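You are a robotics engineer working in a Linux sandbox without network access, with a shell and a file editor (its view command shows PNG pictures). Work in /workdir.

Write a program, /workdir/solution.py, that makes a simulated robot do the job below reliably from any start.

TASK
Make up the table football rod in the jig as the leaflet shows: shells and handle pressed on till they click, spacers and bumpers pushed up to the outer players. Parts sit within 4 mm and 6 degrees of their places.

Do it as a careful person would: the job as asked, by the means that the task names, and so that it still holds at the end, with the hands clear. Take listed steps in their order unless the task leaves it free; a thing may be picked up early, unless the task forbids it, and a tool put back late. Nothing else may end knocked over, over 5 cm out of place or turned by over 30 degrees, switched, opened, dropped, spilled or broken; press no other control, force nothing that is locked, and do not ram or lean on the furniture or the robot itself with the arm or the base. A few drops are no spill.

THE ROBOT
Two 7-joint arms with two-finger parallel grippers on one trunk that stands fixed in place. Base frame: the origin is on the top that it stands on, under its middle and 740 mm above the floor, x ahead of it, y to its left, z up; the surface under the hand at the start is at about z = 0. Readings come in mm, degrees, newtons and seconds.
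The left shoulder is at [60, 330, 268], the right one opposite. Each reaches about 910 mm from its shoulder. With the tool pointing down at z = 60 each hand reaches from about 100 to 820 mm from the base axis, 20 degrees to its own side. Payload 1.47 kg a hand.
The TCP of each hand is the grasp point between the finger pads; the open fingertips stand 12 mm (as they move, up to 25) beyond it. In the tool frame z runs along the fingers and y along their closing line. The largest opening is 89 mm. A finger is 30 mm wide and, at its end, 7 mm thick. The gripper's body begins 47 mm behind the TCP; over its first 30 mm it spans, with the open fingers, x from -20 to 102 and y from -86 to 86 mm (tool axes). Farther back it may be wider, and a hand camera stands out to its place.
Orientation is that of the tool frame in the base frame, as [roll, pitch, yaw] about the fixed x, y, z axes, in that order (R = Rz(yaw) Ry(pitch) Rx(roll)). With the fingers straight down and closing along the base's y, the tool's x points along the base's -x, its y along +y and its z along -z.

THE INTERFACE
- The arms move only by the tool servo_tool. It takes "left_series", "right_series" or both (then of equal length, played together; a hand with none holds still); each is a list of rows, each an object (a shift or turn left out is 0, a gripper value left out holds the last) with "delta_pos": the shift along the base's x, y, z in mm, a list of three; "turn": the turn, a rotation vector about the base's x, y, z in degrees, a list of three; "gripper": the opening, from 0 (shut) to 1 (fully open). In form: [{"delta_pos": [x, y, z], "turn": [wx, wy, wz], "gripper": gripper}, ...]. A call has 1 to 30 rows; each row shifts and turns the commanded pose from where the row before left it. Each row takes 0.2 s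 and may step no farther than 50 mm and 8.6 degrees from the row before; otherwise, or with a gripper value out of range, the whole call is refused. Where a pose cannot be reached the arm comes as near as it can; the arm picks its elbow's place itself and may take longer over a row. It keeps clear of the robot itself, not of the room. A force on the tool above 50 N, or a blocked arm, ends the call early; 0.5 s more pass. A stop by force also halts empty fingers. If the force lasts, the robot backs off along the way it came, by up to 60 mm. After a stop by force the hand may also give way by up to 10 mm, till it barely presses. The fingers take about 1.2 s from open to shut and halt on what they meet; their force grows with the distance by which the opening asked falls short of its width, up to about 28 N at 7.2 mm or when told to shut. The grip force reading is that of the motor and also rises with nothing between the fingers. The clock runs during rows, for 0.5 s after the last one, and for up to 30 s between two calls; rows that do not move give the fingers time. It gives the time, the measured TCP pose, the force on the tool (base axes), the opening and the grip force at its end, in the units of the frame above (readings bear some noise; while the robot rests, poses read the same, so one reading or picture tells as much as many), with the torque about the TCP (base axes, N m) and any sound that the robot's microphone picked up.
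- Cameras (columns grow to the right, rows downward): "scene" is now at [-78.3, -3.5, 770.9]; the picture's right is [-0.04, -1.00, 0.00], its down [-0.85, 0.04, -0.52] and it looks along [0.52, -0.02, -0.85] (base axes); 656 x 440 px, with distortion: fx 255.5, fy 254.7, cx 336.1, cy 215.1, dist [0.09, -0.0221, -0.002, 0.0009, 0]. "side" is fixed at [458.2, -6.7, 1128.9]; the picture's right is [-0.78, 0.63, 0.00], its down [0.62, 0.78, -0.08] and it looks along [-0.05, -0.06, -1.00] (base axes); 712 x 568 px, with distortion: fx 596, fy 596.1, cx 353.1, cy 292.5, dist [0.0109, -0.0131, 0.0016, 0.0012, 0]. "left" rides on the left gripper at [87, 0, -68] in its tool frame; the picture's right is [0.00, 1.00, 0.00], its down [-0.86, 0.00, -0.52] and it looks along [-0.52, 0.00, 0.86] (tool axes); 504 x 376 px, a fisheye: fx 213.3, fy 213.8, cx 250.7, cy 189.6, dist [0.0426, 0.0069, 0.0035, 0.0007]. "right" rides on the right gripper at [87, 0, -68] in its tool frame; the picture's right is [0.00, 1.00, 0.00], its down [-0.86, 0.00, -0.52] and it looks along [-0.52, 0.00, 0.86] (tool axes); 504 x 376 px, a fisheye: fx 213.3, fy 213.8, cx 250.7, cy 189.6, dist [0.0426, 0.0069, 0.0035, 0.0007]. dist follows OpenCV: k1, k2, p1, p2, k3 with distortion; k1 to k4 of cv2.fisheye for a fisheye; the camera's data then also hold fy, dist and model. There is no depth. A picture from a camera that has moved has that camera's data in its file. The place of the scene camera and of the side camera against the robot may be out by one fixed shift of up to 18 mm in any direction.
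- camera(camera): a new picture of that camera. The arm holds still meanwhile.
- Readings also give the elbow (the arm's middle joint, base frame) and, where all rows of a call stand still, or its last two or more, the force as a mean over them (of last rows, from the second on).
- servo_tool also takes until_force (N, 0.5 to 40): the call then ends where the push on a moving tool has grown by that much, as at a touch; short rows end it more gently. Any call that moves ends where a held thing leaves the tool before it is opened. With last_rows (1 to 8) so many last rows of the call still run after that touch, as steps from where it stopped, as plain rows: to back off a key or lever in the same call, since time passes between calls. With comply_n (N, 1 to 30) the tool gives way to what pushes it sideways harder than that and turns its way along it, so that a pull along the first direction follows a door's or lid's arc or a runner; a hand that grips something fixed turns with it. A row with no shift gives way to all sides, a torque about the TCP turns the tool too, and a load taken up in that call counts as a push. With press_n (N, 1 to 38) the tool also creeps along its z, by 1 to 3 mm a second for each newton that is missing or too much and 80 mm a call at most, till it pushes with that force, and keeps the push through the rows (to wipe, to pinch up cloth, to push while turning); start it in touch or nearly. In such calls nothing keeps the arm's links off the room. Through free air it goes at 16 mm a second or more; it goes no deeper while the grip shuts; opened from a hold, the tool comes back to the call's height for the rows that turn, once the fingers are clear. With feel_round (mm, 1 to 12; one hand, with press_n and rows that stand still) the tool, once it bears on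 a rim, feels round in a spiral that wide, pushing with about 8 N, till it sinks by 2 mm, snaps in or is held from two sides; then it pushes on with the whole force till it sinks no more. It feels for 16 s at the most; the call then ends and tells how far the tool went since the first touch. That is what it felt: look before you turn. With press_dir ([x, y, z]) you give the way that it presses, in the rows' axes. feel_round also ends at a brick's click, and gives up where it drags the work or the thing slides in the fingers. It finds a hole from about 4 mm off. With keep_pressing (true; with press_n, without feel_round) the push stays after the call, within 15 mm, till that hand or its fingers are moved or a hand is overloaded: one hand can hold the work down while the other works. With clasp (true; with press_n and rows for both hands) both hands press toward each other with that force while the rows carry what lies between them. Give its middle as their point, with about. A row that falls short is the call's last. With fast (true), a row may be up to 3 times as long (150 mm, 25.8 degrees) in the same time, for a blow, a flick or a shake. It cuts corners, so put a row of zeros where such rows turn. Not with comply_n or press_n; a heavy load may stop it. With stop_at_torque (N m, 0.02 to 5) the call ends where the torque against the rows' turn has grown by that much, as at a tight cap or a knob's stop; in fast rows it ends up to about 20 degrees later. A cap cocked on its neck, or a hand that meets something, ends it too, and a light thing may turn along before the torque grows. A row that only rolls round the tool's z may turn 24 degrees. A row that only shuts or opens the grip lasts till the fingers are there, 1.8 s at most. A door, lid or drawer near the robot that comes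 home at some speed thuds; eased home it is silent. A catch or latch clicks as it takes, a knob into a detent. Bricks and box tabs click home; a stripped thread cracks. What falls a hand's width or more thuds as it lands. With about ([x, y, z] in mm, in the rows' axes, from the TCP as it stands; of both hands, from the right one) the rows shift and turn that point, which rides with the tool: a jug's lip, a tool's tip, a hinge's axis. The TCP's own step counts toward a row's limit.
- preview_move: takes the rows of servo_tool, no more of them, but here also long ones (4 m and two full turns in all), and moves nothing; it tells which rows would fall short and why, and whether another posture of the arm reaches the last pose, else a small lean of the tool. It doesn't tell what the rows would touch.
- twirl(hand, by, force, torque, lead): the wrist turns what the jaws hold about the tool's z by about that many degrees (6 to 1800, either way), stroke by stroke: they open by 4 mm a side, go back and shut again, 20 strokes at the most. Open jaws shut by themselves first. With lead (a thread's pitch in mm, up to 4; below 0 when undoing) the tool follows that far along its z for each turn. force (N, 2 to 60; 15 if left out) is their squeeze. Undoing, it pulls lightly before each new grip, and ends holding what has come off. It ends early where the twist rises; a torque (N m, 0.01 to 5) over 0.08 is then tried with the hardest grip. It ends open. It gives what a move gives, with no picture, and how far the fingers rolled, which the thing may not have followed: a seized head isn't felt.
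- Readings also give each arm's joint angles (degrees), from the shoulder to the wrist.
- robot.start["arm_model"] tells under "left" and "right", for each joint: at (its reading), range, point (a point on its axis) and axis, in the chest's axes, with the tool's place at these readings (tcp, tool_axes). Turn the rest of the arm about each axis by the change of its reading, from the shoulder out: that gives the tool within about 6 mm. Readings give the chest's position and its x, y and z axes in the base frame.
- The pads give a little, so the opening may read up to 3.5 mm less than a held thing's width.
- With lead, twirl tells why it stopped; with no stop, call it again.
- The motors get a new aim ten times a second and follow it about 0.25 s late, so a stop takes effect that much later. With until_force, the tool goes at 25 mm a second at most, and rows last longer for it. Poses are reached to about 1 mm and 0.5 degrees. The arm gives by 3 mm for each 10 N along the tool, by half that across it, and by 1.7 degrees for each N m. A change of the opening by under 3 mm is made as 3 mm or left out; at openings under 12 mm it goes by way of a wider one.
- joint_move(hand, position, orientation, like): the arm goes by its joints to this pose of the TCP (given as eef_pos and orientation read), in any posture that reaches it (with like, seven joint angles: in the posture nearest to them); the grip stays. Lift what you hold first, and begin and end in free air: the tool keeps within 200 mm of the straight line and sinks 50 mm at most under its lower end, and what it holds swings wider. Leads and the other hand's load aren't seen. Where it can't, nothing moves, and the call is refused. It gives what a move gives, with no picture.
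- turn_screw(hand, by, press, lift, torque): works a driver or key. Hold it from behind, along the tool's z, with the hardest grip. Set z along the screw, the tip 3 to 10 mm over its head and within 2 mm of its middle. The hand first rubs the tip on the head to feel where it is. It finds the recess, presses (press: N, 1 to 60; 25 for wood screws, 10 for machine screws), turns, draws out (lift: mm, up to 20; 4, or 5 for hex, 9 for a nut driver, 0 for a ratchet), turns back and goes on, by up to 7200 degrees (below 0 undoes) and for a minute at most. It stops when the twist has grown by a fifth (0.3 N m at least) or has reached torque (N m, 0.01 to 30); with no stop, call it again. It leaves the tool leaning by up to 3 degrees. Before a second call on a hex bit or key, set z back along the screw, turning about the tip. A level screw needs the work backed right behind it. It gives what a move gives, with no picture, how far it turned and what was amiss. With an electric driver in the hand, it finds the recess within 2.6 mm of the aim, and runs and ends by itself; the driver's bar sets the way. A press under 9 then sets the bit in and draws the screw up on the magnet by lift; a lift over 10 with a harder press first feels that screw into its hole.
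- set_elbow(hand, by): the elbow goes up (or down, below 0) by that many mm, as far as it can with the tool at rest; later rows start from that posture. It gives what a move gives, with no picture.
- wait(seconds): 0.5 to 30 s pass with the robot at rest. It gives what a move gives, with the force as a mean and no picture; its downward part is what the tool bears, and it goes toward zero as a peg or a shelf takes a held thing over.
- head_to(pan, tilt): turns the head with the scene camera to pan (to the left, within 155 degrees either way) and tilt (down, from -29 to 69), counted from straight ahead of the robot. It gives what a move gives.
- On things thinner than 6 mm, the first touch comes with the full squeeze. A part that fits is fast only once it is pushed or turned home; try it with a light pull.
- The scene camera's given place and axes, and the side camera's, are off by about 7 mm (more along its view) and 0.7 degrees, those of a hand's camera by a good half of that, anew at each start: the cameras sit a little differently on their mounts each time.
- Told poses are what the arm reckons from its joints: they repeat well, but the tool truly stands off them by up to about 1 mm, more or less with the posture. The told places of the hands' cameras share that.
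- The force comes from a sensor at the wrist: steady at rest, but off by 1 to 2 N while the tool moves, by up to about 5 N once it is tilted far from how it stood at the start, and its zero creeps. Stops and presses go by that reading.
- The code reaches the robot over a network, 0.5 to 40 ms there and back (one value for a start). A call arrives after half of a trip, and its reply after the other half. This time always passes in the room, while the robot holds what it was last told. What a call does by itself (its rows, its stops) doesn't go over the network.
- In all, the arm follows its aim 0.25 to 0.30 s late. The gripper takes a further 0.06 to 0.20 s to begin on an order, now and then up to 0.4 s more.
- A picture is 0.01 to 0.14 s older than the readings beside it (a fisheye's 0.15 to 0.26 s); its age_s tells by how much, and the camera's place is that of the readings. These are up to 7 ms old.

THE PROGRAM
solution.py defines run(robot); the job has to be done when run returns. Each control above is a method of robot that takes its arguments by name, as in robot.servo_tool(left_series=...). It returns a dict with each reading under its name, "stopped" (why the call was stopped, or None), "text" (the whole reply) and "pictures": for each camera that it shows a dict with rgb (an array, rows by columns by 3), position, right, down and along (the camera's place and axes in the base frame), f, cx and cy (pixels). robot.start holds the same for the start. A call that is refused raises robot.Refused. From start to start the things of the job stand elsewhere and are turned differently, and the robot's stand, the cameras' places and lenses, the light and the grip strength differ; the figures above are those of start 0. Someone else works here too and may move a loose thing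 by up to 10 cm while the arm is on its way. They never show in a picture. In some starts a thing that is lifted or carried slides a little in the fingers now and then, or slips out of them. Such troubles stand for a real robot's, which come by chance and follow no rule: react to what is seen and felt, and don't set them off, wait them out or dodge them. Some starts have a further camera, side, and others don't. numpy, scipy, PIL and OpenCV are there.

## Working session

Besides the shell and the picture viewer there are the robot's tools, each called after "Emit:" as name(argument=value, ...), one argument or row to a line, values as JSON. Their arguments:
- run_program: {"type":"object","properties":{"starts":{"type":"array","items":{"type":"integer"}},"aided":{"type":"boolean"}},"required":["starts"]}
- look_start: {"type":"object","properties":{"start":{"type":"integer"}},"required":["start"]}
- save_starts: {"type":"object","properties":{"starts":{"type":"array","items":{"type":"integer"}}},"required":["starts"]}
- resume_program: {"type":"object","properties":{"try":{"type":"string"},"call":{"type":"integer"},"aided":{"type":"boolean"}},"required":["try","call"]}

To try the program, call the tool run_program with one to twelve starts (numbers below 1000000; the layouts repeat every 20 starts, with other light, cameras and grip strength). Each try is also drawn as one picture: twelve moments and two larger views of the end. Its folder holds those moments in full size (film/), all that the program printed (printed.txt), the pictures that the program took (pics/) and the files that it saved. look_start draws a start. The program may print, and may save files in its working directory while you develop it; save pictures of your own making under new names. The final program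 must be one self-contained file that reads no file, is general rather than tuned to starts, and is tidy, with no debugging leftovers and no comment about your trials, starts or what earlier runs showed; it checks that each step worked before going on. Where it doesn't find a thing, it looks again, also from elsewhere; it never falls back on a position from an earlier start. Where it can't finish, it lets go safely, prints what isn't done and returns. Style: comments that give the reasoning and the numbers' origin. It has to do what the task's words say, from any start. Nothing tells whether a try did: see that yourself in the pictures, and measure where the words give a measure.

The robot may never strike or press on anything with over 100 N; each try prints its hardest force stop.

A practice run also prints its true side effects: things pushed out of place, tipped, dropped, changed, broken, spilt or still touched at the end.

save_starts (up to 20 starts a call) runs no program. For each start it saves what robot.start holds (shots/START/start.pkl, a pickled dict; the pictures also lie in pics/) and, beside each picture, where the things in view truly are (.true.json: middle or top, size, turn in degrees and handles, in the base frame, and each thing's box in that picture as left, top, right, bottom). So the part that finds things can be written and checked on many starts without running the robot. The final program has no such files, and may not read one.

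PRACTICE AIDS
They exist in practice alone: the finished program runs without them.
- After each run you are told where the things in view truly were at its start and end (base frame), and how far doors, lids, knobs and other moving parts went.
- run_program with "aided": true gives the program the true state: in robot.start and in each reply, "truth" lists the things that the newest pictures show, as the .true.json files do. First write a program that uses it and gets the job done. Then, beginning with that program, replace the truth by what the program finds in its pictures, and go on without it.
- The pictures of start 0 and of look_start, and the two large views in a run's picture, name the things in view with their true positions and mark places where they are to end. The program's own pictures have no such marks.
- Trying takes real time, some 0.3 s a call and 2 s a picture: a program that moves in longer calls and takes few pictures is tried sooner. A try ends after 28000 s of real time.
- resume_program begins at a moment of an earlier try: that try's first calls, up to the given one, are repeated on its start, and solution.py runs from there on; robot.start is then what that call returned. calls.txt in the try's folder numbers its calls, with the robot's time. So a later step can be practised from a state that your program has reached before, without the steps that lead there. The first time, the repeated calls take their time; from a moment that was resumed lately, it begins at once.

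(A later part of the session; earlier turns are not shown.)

```bash
cd /workdir && cat src/f_job.py
```

```text
# -------------------------------------------------------------------------------------- job

class Step:
    """A part and its seat in the jig's frame; run_in is its straight way there."""

    def __init__(self, model, side, seat, run_in=-12 * Z):
        where = {1: "left ", 0: "middle ", -1: "right "}[side] if COUNT[model] > 1 else ""
        self.name = f"the {where}{model.name}"
        self.model, self.side, self.seat, self.run_in = model, side, seat, run_in


def threaded(model, side, y):
    """A sleeve's step: from 10 mm before one end of the rod till its leading face is at y."""
    run = (ROD_SHORT if side > 0 else ROD_LONG) + 10 - y
    seat = ROD_SEAT @ flat(side * (y + LENGTH[model] / 2), 0, 0, 90 + 90 * side)
    return Step(model, side, seat, -side * run * Y)


HANDLE_BORE = 45        # its depth
# The middle player is closed first, as it then holds the rod by its collars.
STEPS = (
    [Step(BACK, side, shift([0, 150 * side, NEST_FLOOR])) for side in (-1, 0, 1)]
    + [Step(ROD, 0, ROD_SEAT, -20 * Z)]
    + [Step(FRONT, side, shift([0, 150 * side, NEST_FLOOR + SHELL_THICK])) for side in (0, 1, -1)]
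    + [threaded(SPACER, side, PLAYER_SIDE) for side in (1, -1)]
    + [threaded(BUMPER, side, PLAYER_SIDE + LENGTH[SPACER]) for side in (1, -1)]
    + [threaded(HANDLE, -1, ROD_LONG - HANDLE_BORE)])
COVERED_BY = {BACK: ROD, SPACER: BUMPER}

# Where a part does not go in at once it is tried this far aside; the fits have about 1 mm play.
# The jaws centre a part, so it is tried farther in the first direction, which is along the pads.
SEARCH = sorted((p for p in product(range(-5, 6), range(-2, 3)) if sum(p) % 2 == 0),
                key=lambda p: np.hypot(p[0], 1.4 * p[1]))[:21]

# How far a part's pose may be off (see fit): in the jaws, where it can only slide toward the
# fingertips and tip, and in its seat.
HELD = {BACK: [2, 0.3, 3, 0.3, 4, 0.5], FRONT: [2, 0.3, 3, 0.3, 4, 0.5],
        SPACER: [0.15, 0.3, 3, 0, 0.5, 0.5], BUMPER: [0.15, 0.3, 3, 0, 0.5, 0.5],
        HANDLE: [0.15, 0.3, 3, 0, 4, 0.5]}
SEATED = np.array([3, 3, 3, 0.2, 2, 2])
SETBACKS = 20           # the robot gives up after so many


class Job:
    def __init__(self, robot):
        self.bench = Bench()
        self.hints = []         # parts that are unaccounted for, where they were last known to be
        self.put_aside = []     # parts that have been laid where they are easier to take
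< truncated lines 150-399 >
....pose) @ plan.source
        part = Thing(plan.part.model, pose)
        self.descend(arm, pose @ hold.tool)
        self.seize(arm, part, hold)
        self.hints.pop()
        arm.source = pose
        way = way_out(arm, part, hold, self.bench.things())
        if way is not None and way.any():
            arm.move(shift(1.5 * Z) @ arm.aim)
            if arm.feel(way, 6, 4):
                raise Trouble(f"the {part.model.name} is caught under the rod")
        arm.move(shift(35 * Z) @ arm.aim, step=9)

    def set_down(self, arm, spot):
        self.hover(arm, shift(25 * Z) @ spot @ inv(arm.load.pose), 0)
        self.lower(arm, spot)

    def lower(self, arm, spot):
        """Lower a load till it touches a spot that is right under it, and leave it there."""
        drop = (arm.aim @ arm.load.pose - spot)[2, 3] + 5
        arm.feel(-drop * Z, 6 if arm.load.model is ROD else 4)
        self.bench.loose.append(self.bench.settled(Thing(arm.load.model, spot)))
        self.withdraw(arm)

    def put_back(self, arm):
        """Return a load to where it came from or, if the way is barred, put it down where it is."""
        try:
            self.rise(arm, TRAVEL_HEIGHT)
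            self.set_down(arm, arm.source)
        except FellShort:
            if arm.load:
                held = arm.aim @ arm.load.pose
                self.lower(arm, shift(-held[2, 3] * Z) @ held)
        self.lose(self.bench.loose[-1])         # the setback may have come of mistaking it

    def move_aside(self, part, seat):
        """Put a part where it can be taken by the hold that its seat needs, if a hand can."""
        spots = (self.bench.spots(self.arms, part, seat) if part.model in SHELLS
                 else self.bench.berths(part, seat))
        for _ in range(8):
            plans = self.bench.plans(self.arms, part, list(islice(spots, 8)), -20 * Z, False)
            plan = self.feasible(plans, -20 * Z)
            if plan:
                self.take(plan)
                self.set_down(plan.arm, plan.target)
                self.put_aside.append(self.bench.loose[-1])
                if part.model not in SHELLS:        # it may have rolled
                    self.lose(self.bench.loose[-1])
                    self.find_missing()
                return True
        return False

    def draw_out(self, part):
        """Slide a part that the jaws can't get round into the open, under a fingertip.

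        This always ends as a setback, so that the work starts afresh from a look at the part.
        """
        self.lose(part)
        plan = self.feasible(self.bench.drags(self.arms, part))
        if plan:
            arm, way = plan.arm, place(plan.target) - place(plan.source)
            self.hover(arm, shift(20 * Z) @ plan.source @ plan.hold.tool, 0)
            if arm.feel(-26 * Z, 4):
                arm.wipe(way)
                self.hints[-1] = Thing(part.model, shift(way) @ part.pose)
            arm.move(shift(35 * Z) @ arm.aim, step=12)
        raise Trouble(f"no hand could fetch a {part.model.name} from where it lay")

    def worth_regripping(self, part, plans):
        return (part.model in SHELLS and all(plan.cost > DETOUR for plan in plans)
                and not any(part is other for other in self.put_aside))

    def turn_over(self, part, seat):
        """Pass an overturned shell from hand to hand, and put it down the right way up."""
        plans = cheapest_first(self.bench.pickups(self.arms, part, OVERTURNED))
        plan = self.feasible(p for p in plans if self.bench.meeting(p, self.other(p.arm)))
        if not plan:
            self.draw_out(part)
        giver, taker = plan.arm, self.other(plan.arm)
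        meeting, hold = self.bench.meeting(plan, taker)
        spot = next((spot for spot in self.bench.spots(self.arms, part, seat)
                     if stance_cost(taker, spot, hold, self.bench.things(but=part)) < 20), None)
        if spot is None:
            raise Trouble("there is no free place to put a shell down")
        self.take(plan)
        self.travel(giver, meeting @ plan.hold.tool)
        self.see_load(giver)
        part = Thing(part.model, giver.pose @ giver.load.pose)
        tool = part.pose @ hold.tool
        taker.grip(hold.width + JAW_ROOM)
        try:
            self.travel(taker, tool @ shift(-140 * Z))
            taker.move(tool @ shift(-25 * Z))
            taker.feel(25 * tool[:3, 2], 5, 3)
            self.seize(taker, part, hold)
            taker.source, giver.load = spot, None
        finally:
            for arm in self.arms:
                if not arm.load:
                    arm.grip(arm.opening + JAW_ROOM)
                    arm.move(arm.aim @ shift(-140 * Z))
                    self.park(arm)
        self.set_down(taker, spot)

    def let_go(self):
        """After a setback: put back what a hand still holds, and park the hands."""
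        for arm in self.lower_first():
            arm.play([{}] * 4)
            if arm.load and not arm.grips_something():
                fallen = arm.pose @ arm.load.pose
                fallen[2, 3] = min(fallen[2, 3], ROD_SEAT[2, 3])
                self.hints.append(Thing(arm.load.model, fallen))
                arm.load = None
            elif arm.stance is not None:
                arm.shunned.append(arm.stance)
            arm.stance = None
            if arm.load:
                self.put_back(arm)
            elif arm.pose[2, 3] < TRAVEL_HEIGHT - 10:
                with suppress(FellShort):
                    self.withdraw(arm)
            if self.bench.jig is not None:
                self.park(arm)

    # Fitting the parts

    def lay(self, arm, step, target, run_in):
        """Lower a shell or the rod till it touches; on a wall or a pin it lands 5 mm too high."""
        for dx, dy in SEARCH[:13]:
            goal = target @ shift([dx, dy, 0]) @ inv(arm.load.pose)
            above = shift(-run_in) @ goal
            arm.move(shift((above[2, 3] - arm.aim[2, 3]) * Z) @ arm.aim, above)
            arm.feel(run_in - 4 * Z, 6 if step.model is ROD else 3.5, 1.2)
            if arm.pose[2, 3] < goal[2, 3] + 3.3:
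                return
        raise Trouble(f"{step.name} does not drop into its seat")

    def thread(self, arm, step, target, run_in):
        """Get a sleeve 12 mm over the rod's end, by taps too light to turn it in the jaws.

        A bumper resists briefly as the rod enters it, so only a second touch means a miss.
        """
        start = shift(-run_in) @ target
        self.descend(arm, start @ inv(arm.load.pose))
        for dz, dy in SEARCH:
            before = start @ shift([0, dy, -dz]) @ inv(arm.load.pose)
            goal = place(before) + 22 * unit(run_in)
            arm.move(before)
            try:
                if not all(arm.feel(goal - place(arm.aim), 5, 1.5) for _ in range(2)):
                    return
            except Trouble:
                arm.move(before)
                raise
        arm.move(before)
        raise Trouble(f"{step.name} does not go over the rod's end")

    def unplaced(self, model):
        return [step for step in STEPS if step.model is model and step not in self.bench.placed]

    def tidy(self):
        """Lay parts out properly again that have fallen onto the jig or turned over."""
        for part in list(self.bench.loose):
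            seat = self.bench.jig @ self.unplaced(part.model)[0].seat
            if overturned(part):
                self.turn_over(part, seat)
            elif self.bench.on_jig(part):
                if not self.move_aside(part, seat) and part.model in SHELLS:
                    self.draw_out(part)

    def make_way_for_rod(self):
        """Move a front shell that the seated rod would put out of reach; returns whether it did."""
        ahead = copy(self.bench)
        ahead.loose = [part for part in ahead.loose if part.model is not ROD]
        ahead.loose.append(Thing(ROD, ahead.jig @ ROD_SEAT))
        return any(
            self.worth_regripping(part, plans) and self.move_aside(part, ahead.jig @ later.seat)
            for later, part, plans in ahead.allot(self.arms, self.unplaced(FRONT)))

    def bring(self, step):
        """Fetch a part and lay it on its seat or slide it onto the rod, or prepare for that."""
        model, jig = step.model, self.bench.jig
        run_in = jig[:3, :3] @ step.run_in
        if model is ROD and self.make_way_for_rod():
            return
        _, part, plans = self.bench.allot(self.arms, self.unplaced(model))[0]
        plan = self.feasible(plans, run_in)
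        if not plan or self.worth_regripping(part, [plan]):
            if self.move_aside(part, jig @ step.seat):
                return
            plan = self.feasible(plans, run_in)
        if not plan:
            self.draw_out(part)

        arm, target = plan.arm, plan.arm.jig @ inv(jig) @ plan.target
        self.take(plan)
        start = shift(-run_in) @ target @ inv(arm.load.pose)
        self.hover(arm, start, 28 if model in SLEEVES else 18)
        self.see_load(arm)
        self.latest = step
        (self.thread if model in SLEEVES else self.lay)(arm, step, target, run_in)
        self.bench.placed[step] = Thing(model, jig @ step.seat)
        home, arm.load = target @ inv(arm.load.pose), None
        try:
            ahead = (place(home) - place(arm.aim)) @ unit(run_in) - plan.hold.short
            if model in SLEEVES and ahead > 2:
                arm.feel(ahead * unit(run_in), 8, 3)
        finally:
            self.short[step] = (place(home) - place(arm.pose)) @ unit(run_in)
        self.withdraw(arm)

    def unplace(self, step, why):
        """A part that is not in its place after all counts as missing again, unless it is fast."""
        if not (step in self.snapped or (step.model is ROD and self.snapped)):
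            self.hints.append(self.bench.placed.pop(step))
        raise Trouble(f"{step.name} {why}")

    def stand_by(self, step, way):
        """Bring a hand to a placed part, less a way; returns the arm and its pose at the part."""
        plan = self.feasible(self.bench.pushes(self.arms, self.bench.placed[step], way), way)
        if not plan:
            raise Trouble(f"no hand can get at {step.name}")
        tool = plan.arm.jig @ inv(self.bench.jig) @ plan.target @ plan.hold.tool
        self.hover(plan.arm, shift(-way) @ tool)
        self.descend(plan.arm, shift(-way) @ tool)
        return plan.arm, tool

    def push(self, step):
        """Push a placed part lightly, and hard only if it then stands just before its snap.

        A ring is home, and a front shell is over its pins, if it is felt within 2.5 mm of its seat:
        the 4 mm that are allowed, less the error of the touch.
        """
        along = self.bench.jig[:3, :3] @ unit(step.run_in)
        back = max(0, self.short[step]) + 6
        arm, tool = self.stand_by(step, back * along)
        try:
            touched = arm.feel((back + 6) * along, 4 if step.model is FRONT else 6, 1.2)
            self.short[step] = short = (place(tool) - place(arm.pose)) @ along
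            in_place = touched and short < (2.5 if step.model is FRONT else np.inf)
            if in_place and step.model not in RINGS and step not in self.snapped:
                arm.press(along, lambda: step in self.snapped)
        finally:
            arm.move(shift(-4 * along) @ arm.aim)
        self.withdraw(arm)
        if not in_place:
            self.unplace(step, "is not felt where it belongs")
        if short > 2.5 if step.model in RINGS else step not in self.snapped:
            arm.shunned.append(tool)
            raise Trouble(f"{step.name} has not gone home")

    def centre_rod(self, step):
        """Its collars leave it 2.5 mm of play each way, which pushing sleeves on uses up."""
        for _ in range(4):
            offset = self.inspect(step)
            if offset is None:
                self.unplace(step, "does not lie in the grooves")
            if abs(offset[0, 3]) < 1.3:     # poses are only reached to about 1 mm
                return
            way = -offset[0, 3] * self.bench.placed[step].pose[:3, 0]
            arm, _ = self.stand_by(step, way)
            arm.grip(0)
            arm.feel(way, 10, 1)
            self.withdraw(arm)
        raise Trouble("the rod does not stay centred")

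    def finish(self, step):
        """Get a placed part home, or make sure that it still is, unless another now covers it."""
        if any(later.model is COVERED_BY.get(step.model) and later.side in (0, step.side)
               for later in self.bench.placed):
            return
        if step.model is ROD:
            self.centre_rod(step)
        elif step.model in SHELLS:
            seated = self.inspect(step) is not None
            if not seated and step not in self.snapped:
                self.unplace(step, "does not lie in its seat")
            if step.model is FRONT and not (seated and step in self.snapped):
                self.push(step)
        elif step not in self.snapped:
            self.push(step)

    def assemble(self):
        """Go through the leaflet's steps, then once more to see that all has stayed in place."""
        self.tidy()
        for step in STEPS:
            for _ in range(8):              # shells may first have to be put aside
                if step not in self.bench.placed:
                    self.done.discard(step)
                    self.bring(step)
            if step not in self.bench.placed:
                raise Trouble(f"{step.name} can't be got into a hold that fits its seat")
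            # Till a player is closed round the rod, a setback may have shifted anything in the jig.
            if step not in self.done or not self.snapped:
                self.finish(step)
            self.done.add(step)
        for step in STEPS:
            self.done.discard(step)
            self.finish(step)
            self.done.add(step)

    def work(self):
        """Assemble; after a setback let go, look again (for the jig, from elsewhere) and go on."""
        ready = False
        for setback in range(SETBACKS):
            try:
                self.let_go()
                if not ready:
                    self.set_up(400 + 25 * (setback % 3))
                    ready = True
                self.find_missing()
                self.assemble()
                return
            except (Trouble, LookupError, ValueError, cv2.error) as trouble:    # or an odd picture
                print(f"Setback: {trouble}.")

    def leave(self):
        """End with empty hands, parked well clear of the work."""
        for _ in range(3):
            try:
                return self.let_go()
            except Trouble as trouble:
                print(f"Setback: {trouble}.")


def run(robot):
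    job = Job(robot)
    job.work()
    job.leave()
    left = [step.name for step in STEPS if step not in job.done]
    print(f"Not done, or not made sure of: {', '.join(left)}." if left else "The rod is made up.")
```

```bash
cd /workdir && cat src/a_head.py src/d_arm.py; cat dev/dbg.py dev/elb.py lg.sh el.sh
```

```text
"""Make up the table football rod in its jig.

The leaflet's order: three back shells into the nests (heads away from the robot), the rod into
their grooves (collars astride the middle player, long end to the right), three front shells
pressed on, two spacers, two bumpers, the handle.

Everything is found with the two hand cameras, whose mounts are first calibrated on the jig's
screws. Holds and ways are chosen against a model of what stands on the top. Each step is checked by
sight, touch or sound. After any setback the hands let go, whatever is unaccounted for is looked for
anew, and the work goes on from the first step that is not done.

Lengths are in mm, angles in degrees, forces in N; a pose is a 4 x 4 matrix.
"""
from collections import namedtuple
from contextlib import suppress
from copy import copy
from functools import cached_property, lru_cache, partial
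from itertools import islice, product
from typing import NamedTuple

import cv2
import numpy as np
from scipy.ndimage import gaussian_filter
from scipy.optimize import linear_sum_assignment
from scipy.spatial.transform import Rotation

X, Y, Z = np.eye(3)
norm, inv = np.linalg.norm, np.linalg.inv


class Trouble(Exception):
    """A step went otherwise than planned; it may be tried again after a new look."""


class FellShort(Trouble):
    """An arm did not get to its aim, without having touched anything."""


def best(choices):
    """The tuple whose first member is the greatest."""
    return max(choices, key=lambda choice: choice[0])


def cheapest_first(choices):
    """Tuples in the order of their first member, a cost; an infinite cost rules one out."""
    return sorted((c for c in choices if c[0] < np.inf), key=lambda choice: choice[0])


# ------------------------------------------------------------------------------------ poses

def shift(v):
    pose = np.eye(4)
    pose[:3, 3] = v
    return pose


def turn(v):
    pose = np.eye(4)
    pose[:3, :3] = cv2.Rodrigues(np.radians(np.asarray(v, float)))[0]
    return pose


def nudged(pose, by):
    """A pose after a shift and a turn, six numbers, in its own axes."""
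    return pose @ shift(by[:3]) @ turn(by[3:])


def place(pose):
    return pose[:3, 3]


def carry(pose, points):
    """Points given in the pose's own frame, in the frame around it."""
    return np.asarray(points, float) @ pose[:3, :3].T + pose[:3, 3]


def turn_between(a, b):
    """The rotation vector, in base axes, that takes pose a to pose b."""
    return Rotation.from_matrix(b[:3, :3] @ a[:3, :3].T).as_rotvec(degrees=True)


def near(a, b, mm, degrees):
    return norm(place(a) - place(b)) <= mm and norm(turn_between(a, b)) <= degrees


def unit(v):
    return v / (norm(v, axis=-1, keepdims=True) + 1e-12)


def bearing(v):
    return np.degrees(np.arctan2(v[1], v[0]))


def angle(a, b):
    return np.degrees(np.arccos(np.clip(unit(a) @ unit(b), -1, 1)))


def wrap(a):
    return (a + 180) % 360 - 180


def flat(x, y, z, yaw):
    """A level pose."""
    return shift([x, y, z]) @ turn(yaw * Z)


def tool_pose(at, twist, pitch=0):
    """Fingers down at a point, the camera's side toward the bearing `twist`.

    A positive pitch swings the fingertips toward the camera's side.
    """
    return shift(at) @ turn(twist * Z) @ turn(180 * X) @ turn(pitch * Y)


# ------------------------------------------------------------------------------------- arms

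UPPER_ARM, FOREARM = 297.7, 351.2           # these six from the joints' points in arm_model
UPPER_CRANK, FOREARM_CRANK = 10.2, 12.75    # a link's axis against the line from joint to joint
WRIST_BACK, WRIST_ASIDE = 246.8, 76         # the wrist joint, from the TCP
TRAVEL_HEIGHT = 110                         # a carried part then hangs above all but the leaflet
SWING_HEIGHT = TRAVEL_HEIGHT + 50           # joint_move may dip by 50 mm
MOST_ROWS = 30                              # in one call of servo_tool


def lean_and_twist(pose):
    """Split a tool pose into a twist about the vertical and, after it, a lean."""
    lean = unit(np.cross(-Z, pose[:3, 2])) * angle(-Z, pose[:3, 2])
    return lean, bearing((turn(-lean) @ pose)[:3, 0])


# The first joint sets the heading, the elbow the stretch from shoulder to wrist, and the last three
# joints the swivel, the bend and the roll.
Posture = namedtuple("Posture", "elbow wrist heading stretch swivel bend roll")


def off_column(point):
    """The level vector to a point from the nearer of the two arms' columns."""
    return (point - [60, 330 * np.sign(point[1] or 1), 0]) * [1, 1, 0]


class Arm:
    """One arm: its readings, the pose last commanded (aim), and ways to move it."""

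    def __init__(self, robot, name, on_snap):
        self.robot, self.name, self.on_snap = robot, name, on_snap
        self.side = 1 if name == "left" else -1
        self.shoulder = np.array([60, 330 * self.side, 268.0])
        self.mount = np.zeros(6)
        self.jig = None             # where the jig is by this arm's own reckoning
        self.load = None            # what the jaws hold, with its pose in the tool frame
        self.source = None          # where the load can be put back
        self.asked = FULLY_OPEN     # the opening last asked for
        self.stance = None          # the pose that the hand is making for or working at
        self.shunned = []           # stances at which something went wrong
        self.note(robot.wait(seconds=0.5))
        self.aim = self.pose

    def note(self, reply):
        """Take in a reply's readings, and listen for a part that snaps home."""
        self.reply = reply
        self.pose = shift(reply[self.name + "_eef_pos"])
        self.pose[:3, :3] = Rotation.from_euler(
            "xyz", reply[self.name + "_orientation"], degrees=True).as_matrix()
        self.force = np.array(reply[self.name + "_force"])
        self.opening = reply[self.name + "_opening"]
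        self.joints = reply[self.name + "_joint angles"]
        self.elbow = np.array(reply[self.name + "_elbow"])
        if any(line.startswith("heard") and ("snap" in line or "click" in line)
               for line in reply["text"].splitlines()):
            self.on_snap()

    def call(self, control, **arguments):
        try:
            return getattr(self.robot, control)(**arguments)
        except self.robot.Refused as refusal:
            raise FellShort(f"{control} was refused: {refusal}") from refusal

    def posture(self, pose):
        """The elbow-up posture for a tool pose; the wrist's place is found by iteration."""
        along = pose[:3, 2]
        flange = place(pose) - WRIST_BACK * along
        forearm = unit((flange - self.shoulder) * [1, 1, 0])
        for _ in range(6):
            ahead = unit(forearm - (forearm @ along) * along)
            wrist = flange - WRIST_ASIDE * ahead
            span = wrist - self.shoulder
            stretch, out = norm(span), unit(span * [1, 1, 0])
            cosine = (stretch ** 2 + FOREARM ** 2 - UPPER_ARM ** 2) / (2 * stretch * FOREARM)
            slope = np.arcsin(span[2] / stretch) - np.arccos(np.clip(cosine, -1, 1))
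            axis = slope - np.radians(FOREARM_CRANK)
            forearm = unit(forearm + 2 * (out * np.cos(axis) + Z * np.sin(axis)))
        elbow = wrist - FOREARM * (out * np.cos(slope) + Z * np.sin(slope))
        roll = bearing([pose[:3, 0] @ ahead, pose[:3, 1] @ ahead])
        aside = np.cross(Z, out)
        swivel = bearing([along @ np.cross(aside, forearm), along @ aside])
        return Posture(elbow, wrist, bearing(out), stretch, swivel, angle(forearm, along), roll)

    def strain(self, pose):
        """0 for an easy pose, more toward the ends of the joints, inf where it is out of reach.

        The bounds are the joints' ranges in arm_model, less a margin.
        """
        p = self.posture(pose)
        # preview_move keeps a hand 150 to 180 mm from the other shoulder.
        hand = np.vstack([carry(pose, np.outer([60, 150, WRIST_BACK], -Z)), p.wrist])
        apart = norm(hand - self.shoulder * [1, -1, 1], axis=1).min()
        if not (105 < p.stretch < 632 and 10 < p.bend < 150 and abs(p.roll) < 168 and apart > 150
                and -90 < self.side * p.heading < 125):     # else the arm is round its own column
            return np.inf
        folded = 100 * (p.stretch < 135)    # the elbow is at its end; only swinging it aside helps
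        return folded + max(0, 190 - apart) + max(0, 20 - p.bend) + (
            max(0, 160 - p.stretch) + max(0, p.stretch - 590) + max(0, abs(p.roll) - 150)) / 2

    def play(self, rows, **options):
        """Run rows. Returns whether the touch asked for by until_force ended them."""
        for first in range(0, len(rows), MOST_ROWS):
            batch = rows[first:first + MOST_ROWS]
            self.note(self.call("servo_tool", **{self.name + "_series": batch}, **options))
            for row in batch:
                at = place(self.aim) + row.get("delta_pos", 0)
                self.aim = turn(row.get("turn", [0, 0, 0])) @ self.aim
                self.aim[:3, 3] = at
            stopped, short = self.reply["stopped"], "as far as the arm can" in self.reply["text"]
            # After a stop or a row that fell short, the robot goes on from where the tool is.
            astray = norm(self.force) < 5 and not near(self.aim, self.pose, 1.5, 0.8)
            if stopped or short or astray:
                self.aim = self.pose
            if stopped and "as was asked" not in stopped:
                raise Trouble(stopped)
            if stopped or short:
                return bool(stopped)
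        return False

    def rows_through(self, poses, step, degrees=8.5):
        """Rows from the aim through poses; a row may step by 50 mm and 8.6 degrees at most."""
        rows, last = [], self.aim
        for pose in poses:
            way, swing = place(pose) - place(last), turn_between(last, pose)
            n = int(max(1, np.ceil(norm(way) / step), np.ceil(norm(swing) / degrees)))
            rows += [{"delta_pos": (way / n).tolist(), "turn": (swing / n).tolist()}] * n
            last = pose
        return rows

    def arrive(self, goal):
        if not near(self.pose, goal, 4, 2):
            raise FellShort(f"the {self.name} hand fell short of its aim")

    def move(self, *poses, step=30):
        """Go through free air, straight from pose to pose."""
        self.play(self.rows_through(poses, step) + [{}])
        self.arrive(poses[-1])

    def feel(self, way, force, step=2):
        """Go along a vector till the push has grown by that force; returns whether it did.

        The reading is off by up to 2 N on the way, so no touch under 3.5 N is asked for. It has to
        be a single call, as each call counts the growth anew.
        """
        goal = shift(way) @ self.aim
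        rows = self.rows_through([goal], max(step, norm(way) / (MOST_ROWS - 1)))
        touched = self.play(rows, until_force=force)
        if not touched:
            self.arrive(goal)
        return touched

    def press(self, direction, snapped):
        """From a touch, press harder step by step till it has snapped. Fits take up to 35 N."""
        for force in (12, 18, 24, 31, 38, 38):
            if not snapped():
                self.play([{}] * 10, press_n=force, press_dir=direction.tolist(),
                          keep_pressing=True)
        self.play([{"delta_pos": (-5 * direction).tolist()}] * 4 + [{}] * 2)
        self.aim = self.pose

    def wipe(self, way):
        """From a touch, go along a level vector; the 5 N on what is touched take it along."""
        rows = self.rows_through([shift(way) @ self.aim], 6)
        self.play([{}] * 3 + rows, press_n=5, press_dir=(-Z).tolist())
        self.aim = self.pose

    def route(self, goal, height, bow):
        """Poses to a goal: up to that TCP height, across with a bow to one side, and down.

        The tool twists the way round that keeps the last joint within its range.
        """
        def coordinates(pose, roll):
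            out = place(pose) - self.shoulder
            lean, twist = lean_and_twist(pose)
            twist = bearing(out) + roll + wrap(twist - bearing(out) - roll)
            return np.r_[place(pose)[:2], max(pose[2, 3], height), twist, lean]

        start = coordinates(self.aim, self.side * self.joints[6])
        end = coordinates(goal, self.posture(goal).roll)
        change = end - start
        n = int(max(1, norm(change[:3]) / 35, norm(change[3:]) / 8)) + 1
        poses = []
        for share in np.linspace(0, 1, n + 1):
            c = start + share * change
            pose = (shift(c[:3] + np.sin(np.pi * share) * bow) @ turn(c[4:])
                    @ tool_pose([0, 0, 0], c[3]))
            # Nearer than this to a shoulder, the elbow folds up or the other arm is in the way.
            # The ways up and down slant away from it, by 1 in 3.
            out = off_column(place(pose) - WRIST_BACK * pose[:3, 2])
            most = min(30 * n * share + (start[2] - self.aim[2, 3]) / 3,
                       30 * n * (1 - share) + (end[2] - goal[2, 3]) / 3)
            poses.append(shift(np.clip(225 - norm(out), 0, most) * unit(out)) @ pose)
        return poses + [goal]

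    def reaches(self, poses):
        """Whether the robot says that it can follow these poses from where the tool is."""
        rows = self.rows_through(poses, np.inf, np.inf)
        return "short" not in self.call("preview_move", **{self.name + "_series": rows})["text"]

    def swing(self, goal):
        """Go to a pose by the joints, into the elbow-up posture."""
        p, like = self.posture(goal), np.array(self.joints)
        lean = 90 - angle(p.elbow - self.shoulder, carry(turn(p.heading * Z), X)) - UPPER_CRANK
        like[[0, 1, 2, 4, 5]] = -self.side * p.heading, lean, 0, -self.side * p.swivel, p.bend
        like[6] += wrap(self.side * p.roll - like[6])
        angles = Rotation.from_matrix(goal[:3, :3]).as_euler("xyz", degrees=True)
        self.note(self.call("joint_move", hand=self.name, position=place(goal).tolist(),
                            orientation=angles.tolist(), like=like.tolist()))
        self.aim = self.pose

    def raise_elbow(self, room, leeway=80):
        """Return to the elbow-up posture that the planning assumes; the elbow drifts on the way.

        It is left alone where that posture would have less room to a wall, and under 15 mm.
        """
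        def worth_it(by, at):
            p = self.posture(self.pose)
            return (norm(self.elbow - p.elbow) > by and p.stretch > 135
                    and room(self.posture(at).elbow) > min(15, room(self.elbow)))

        if worth_it(min(50, leeway), self.pose):
            self.note(self.call("set_elbow", hand=self.name, by=200))
            self.aim = here = self.pose
            high = shift(max(0, SWING_HEIGHT - here[2, 3]) * Z) @ here
            if worth_it(leeway, high):      # set_elbow takes 70 mm aside for near enough to the top
                self.move(high)
                with suppress(FellShort):
                    self.swing(self.pose)
                self.move(here)

    def grip(self, opening):
        self.asked = min(opening, FULLY_OPEN)
        if abs(self.asked - self.opening) > 1:
            self.play([{"gripper": self.asked / FULLY_OPEN}, {}, {}])

    def grips_something(self):
        return self.opening > self.asked + 5

    def look(self):
        picture = self.call("camera", camera=self.name)["pictures"][self.name]
        return View(picture, self.pose, self.opening, self.mount)

# ---- practice only: logging
import pickle as _pk, time as _t, sys as _sys
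np.set_printoptions(precision=1,suppress=True,linewidth=200)
_n=[0]; _log=open('log.txt','w'); _calls=[0]; _clock=[0]; _truth=[[]]
def _p(*a): _print('c%d %.0fs'%(_calls[0],_clock[0]),*a,file=_log,flush=True)
def _d(a,b):
    r=inv(a)@b; return np.r_[place(r),Rotation.from_matrix(r[:3,:3]).as_rotvec(degrees=True)]
_KEY={BACK:'back',FRONT:'front',ROD:'steel',BATTEN:'batten',REST:'rest',LEAFLET:'leaf',SPACER:'spacer',BUMPER:'bumper',HANDLE:'handle'}
def _e(m,p):
    c=carry(p,{ROD:[-32.5,0,0],LEAFLET:[96.5,0,133],BACK:[0,0,9.5],FRONT:[0,0,7.2],BATTEN:[0,0,6],REST:[0,0,16]}.get(m,[0,0,0]))
    T=[x for x in _truth[0] if _KEY.get(m,'shell') in x['name']]
    if not T: return ''
    x=min(T,key=lambda x:norm(x['centre']-c)); a=wrap(2*(bearing(p[:3,0])-x['yaw']-(0 if m in SLEEVES else 90)))/2
    return 'err %s %.1f tilt %s'%(c-x['centre'],a,x['tilt'])
def _l(self):
    r=self.call('camera',camera=self.name)
    d=dict(pic=r['pictures'][self.name],pose=self.pose,opening=self.opening,mount=self.mount.copy(),truth=r.get('truth'),hand=self.name,joints=self.joints,clock=self.reply['clock'],jig=self.jig,load=self.load and (self.load.model.name,self.load.pose.copy()),call=_calls[0])
    _pk.dump(d,open('v_%03d.pkl'%_n[0],'wb')); _n[0]+=1
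    v=View(d['pic'],self.pose,self.opening,self.mount); v.n=_n[0]-1
    return v
Arm.look=_l
_fit=fit; _fits=[]
def fit(model,pose,views,doubt,*a,**k):
    r=_fit(model,pose,views,doubt,*a,**k); who=_sys._getframe(1).f_code.co_name.replace('<genexpr>','locate')
    if who=='reading': return r
    _p('   fit',who,model.name,[v.n for v in views],_d(pose,r[0]),'share %.2f pres %.2f'%(r[1],presence(Thing(model,r[0]),views)),_e(model,r[0]))
    _fits.append((who,model.name,pose,[v.n for v in views],r[0],r[1])); _pk.dump(_fits,open('fits.pkl','wb'))
    return r
_mo=make_out; _mos=[]
def make_out(model,guess,views,known):
    _mos.append((model.name,guess,[v.n for v in views],[(m.name,p) for m,p in known])); _pk.dump(_mos,open('studies.pkl','wb'))
    r=_mo(model,guess,views,known)
    _p('  STUDY',model.name,[v.n for v in views],place(guess),'->',*(['None',_e(model,guess)] if r is None else [r.model.name[:2],place(r.pose),'up',r.pose[2,:3].round(2),_e(*r)]))
    return r
_feel=Arm.feel
def _f(self,way,force,*a,**k):
    p=place(self.aim).copy(); r=_feel(self,way,force,*a,**k); who=_sys._getframe(1).f_code.co_name.replace('<genexpr>','thread')
    if r or who!='descend': _p('   feel',who,self.name[0],np.array(way),'->',r,'went',place(self.pose)-p,'at',place(self.pose),'F',self.force,'g',self.opening)
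    return r
Arm.feel=_f
_note=Arm.note; _jm=open('jm.txt','w')
def _no(self,reply):
    q=getattr(self,'joints',None); _note(self,reply)
    if _sys._getframe(1).f_code.co_name=='swing': _print(_calls[0],self.name,*q,*self.joints,round(norm(reply[self.name+'_elbow']-self.posture(self.pose).elbow)),file=_jm,flush=True)
Arm.note=_no
_sg=Bench.sightings
def _s(self,views):
    o=[]
    for t,s in _sg(self,views):
        o.append('%s%s/%.0f:%.2f'%(t.model.name[:2],place(t.pose)[:2].round(),bearing(t.pose[:3,0]),s)); yield t,s
    _p('  seen',*[m.name[:3] for m in self.fixtures],*o)
Bench.sightings=_s
_take=Job.take
def _tw(A): return 'tw %.0f/%.0f'%(lean_and_twist(A)[1],angle(A[:3,2],-Z))
def _tk(self,p,*a,**k):
    _p(' TAKE',p.arm.name,p.part.model.name,'cost %.0f'%p.cost,'w',p.hold.width,place(p.source),_tw(p.source@p.hold.tool),*([] if p.target is None else ['->',place(p.target),_tw(p.target@p.hold.tool)]))
    return _take(self,p,*a,**k)
Job.take=_tk
_push=Job.push
def _pu(self,step):
    try: _push(self,step)
    finally: _p(' PUSH',step.name,'short %.1f'%self.short[step],'snapped',step in self.snapped,_tw(self.lower_first()[0].pose),'seat-truth',_e(step.model,self.bench.jig@step.seat))
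Job.push=_pu
class _R:
    def __init__(s,r): s._r=r
    def __getattr__(s,n):
        f=getattr(s._r,n)
        if n in('start','Refused'): return f
        def g(**k):
            r=f(**k); _calls[0]+=1; _clock[0]=r.get('clock',_clock[0]); _truth[0]=r.get('truth') or _truth[0]
            x=[l[:230] for l in r['text'].split('\n') if not l.startswith(('clock','left_','right_','chest','head ','left joints','right joints','every row','stops so far','hardest press')) and 'as was asked' not in l]
            if x and n not in('camera','set_elbow'): _p('      !',n,*x,*([k['press_n']] if 'press_n' in k else []))
            if r.get('stopped') and 'left the tool' in r['stopped']: _p('      openings',r['left_opening'],r['right_opening'])
            return r
        return g
_run=run; _print=print
def print(*a,**k):
    _print(*[str(x)[:70] for x in a],**k); _p('PRINT',*a)
def run(robot):
    t=_t.time()
    try: _run(_R(robot))
    except Exception as e:
        import traceback; _p(traceback.format_exc()); print('CRASH',e)
    _p('END real %.0f cpu %.0f'%(_t.time()-t,_t.process_time()))
_dr=Bench.drags
def _drags(self,arms,part):
    for p in _dr(self,arms,part):
        _p(' DRAG?',p.arm.name,part.model.name,place(part.pose),'cost %.0f'%p.cost,'at',place(p.source),'way',place(p.target)-place(p.source),_tw(p.source@p.hold.tool)); yield p
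Bench.drags=_drags

# ---- practice only: turn shells over on purpose, logging the right elbow
_el=open('elbow.txt','w'); _note2=Arm.note
def _no2(self,reply):
    _note2(self,reply)
    if self.name=='right':
        f=_sys._getframe(1); w=[]
        while f and len(w)<6: w.append(f.f_code.co_name); f=f.f_back
        p=self.posture(self.pose)
        _print(_calls[0],'<'.join(x for x in w if x not in('play','move','_work','run')),place(self.pose).round(),'z',self.pose[:3,2].round(1),'el',self.elbow.round(),'model',p.elbow.round(),'q',np.round(self.joints),(reply['stopped'] or '')[:60],file=_el,flush=True)
Arm.note=_no2
#!/bin/bash
# lg.sh run [width] -> filtered log (long tap series cut to 2)
sed -E 's/stops so far: [0-9]+, the hardest at [0-9]+ N ?//; s/; the commanded pose is now the measured one//' runs/$1/log.txt | grep -vE '! (servo_tool|joint_move|set_elbow|wait) *$' | sed -E 's/ +/ /g; s/\[ /[/g; s/ \]/]/g; s/-0\. /0 /g; s/([0-9])\.([] ])/\1\2/g; s/^(c[0-9]+) [0-9]+s/\1/; s/ shell//' | awk '/feel (lay|thread)/{n++; if(n>2){last=$0; next}} !/feel (lay|thread)/{if(n>2)print "  ..." n " " last; n=0} {print}' | cut -c1-${2:-150}
#!/bin/bash
# el.sh RUN : the right elbow's least y after set-up began
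python3 - <<PY
import re,glob
for f in sorted(glob.glob('runs/$1*/elbow.txt')):
    L=[(float(re.search(r' el \[\s*\S+\s+(\S+)',l).group(1)),l) for l in open(f)]
    L=[x for x in L if int(x[1].split()[0])>12]
    print(f[5:17]); [print('  ',re.sub(r' +',' ',l.strip())[:170]) for y,l in sorted(L)[:${2:-2}]]
PY
```

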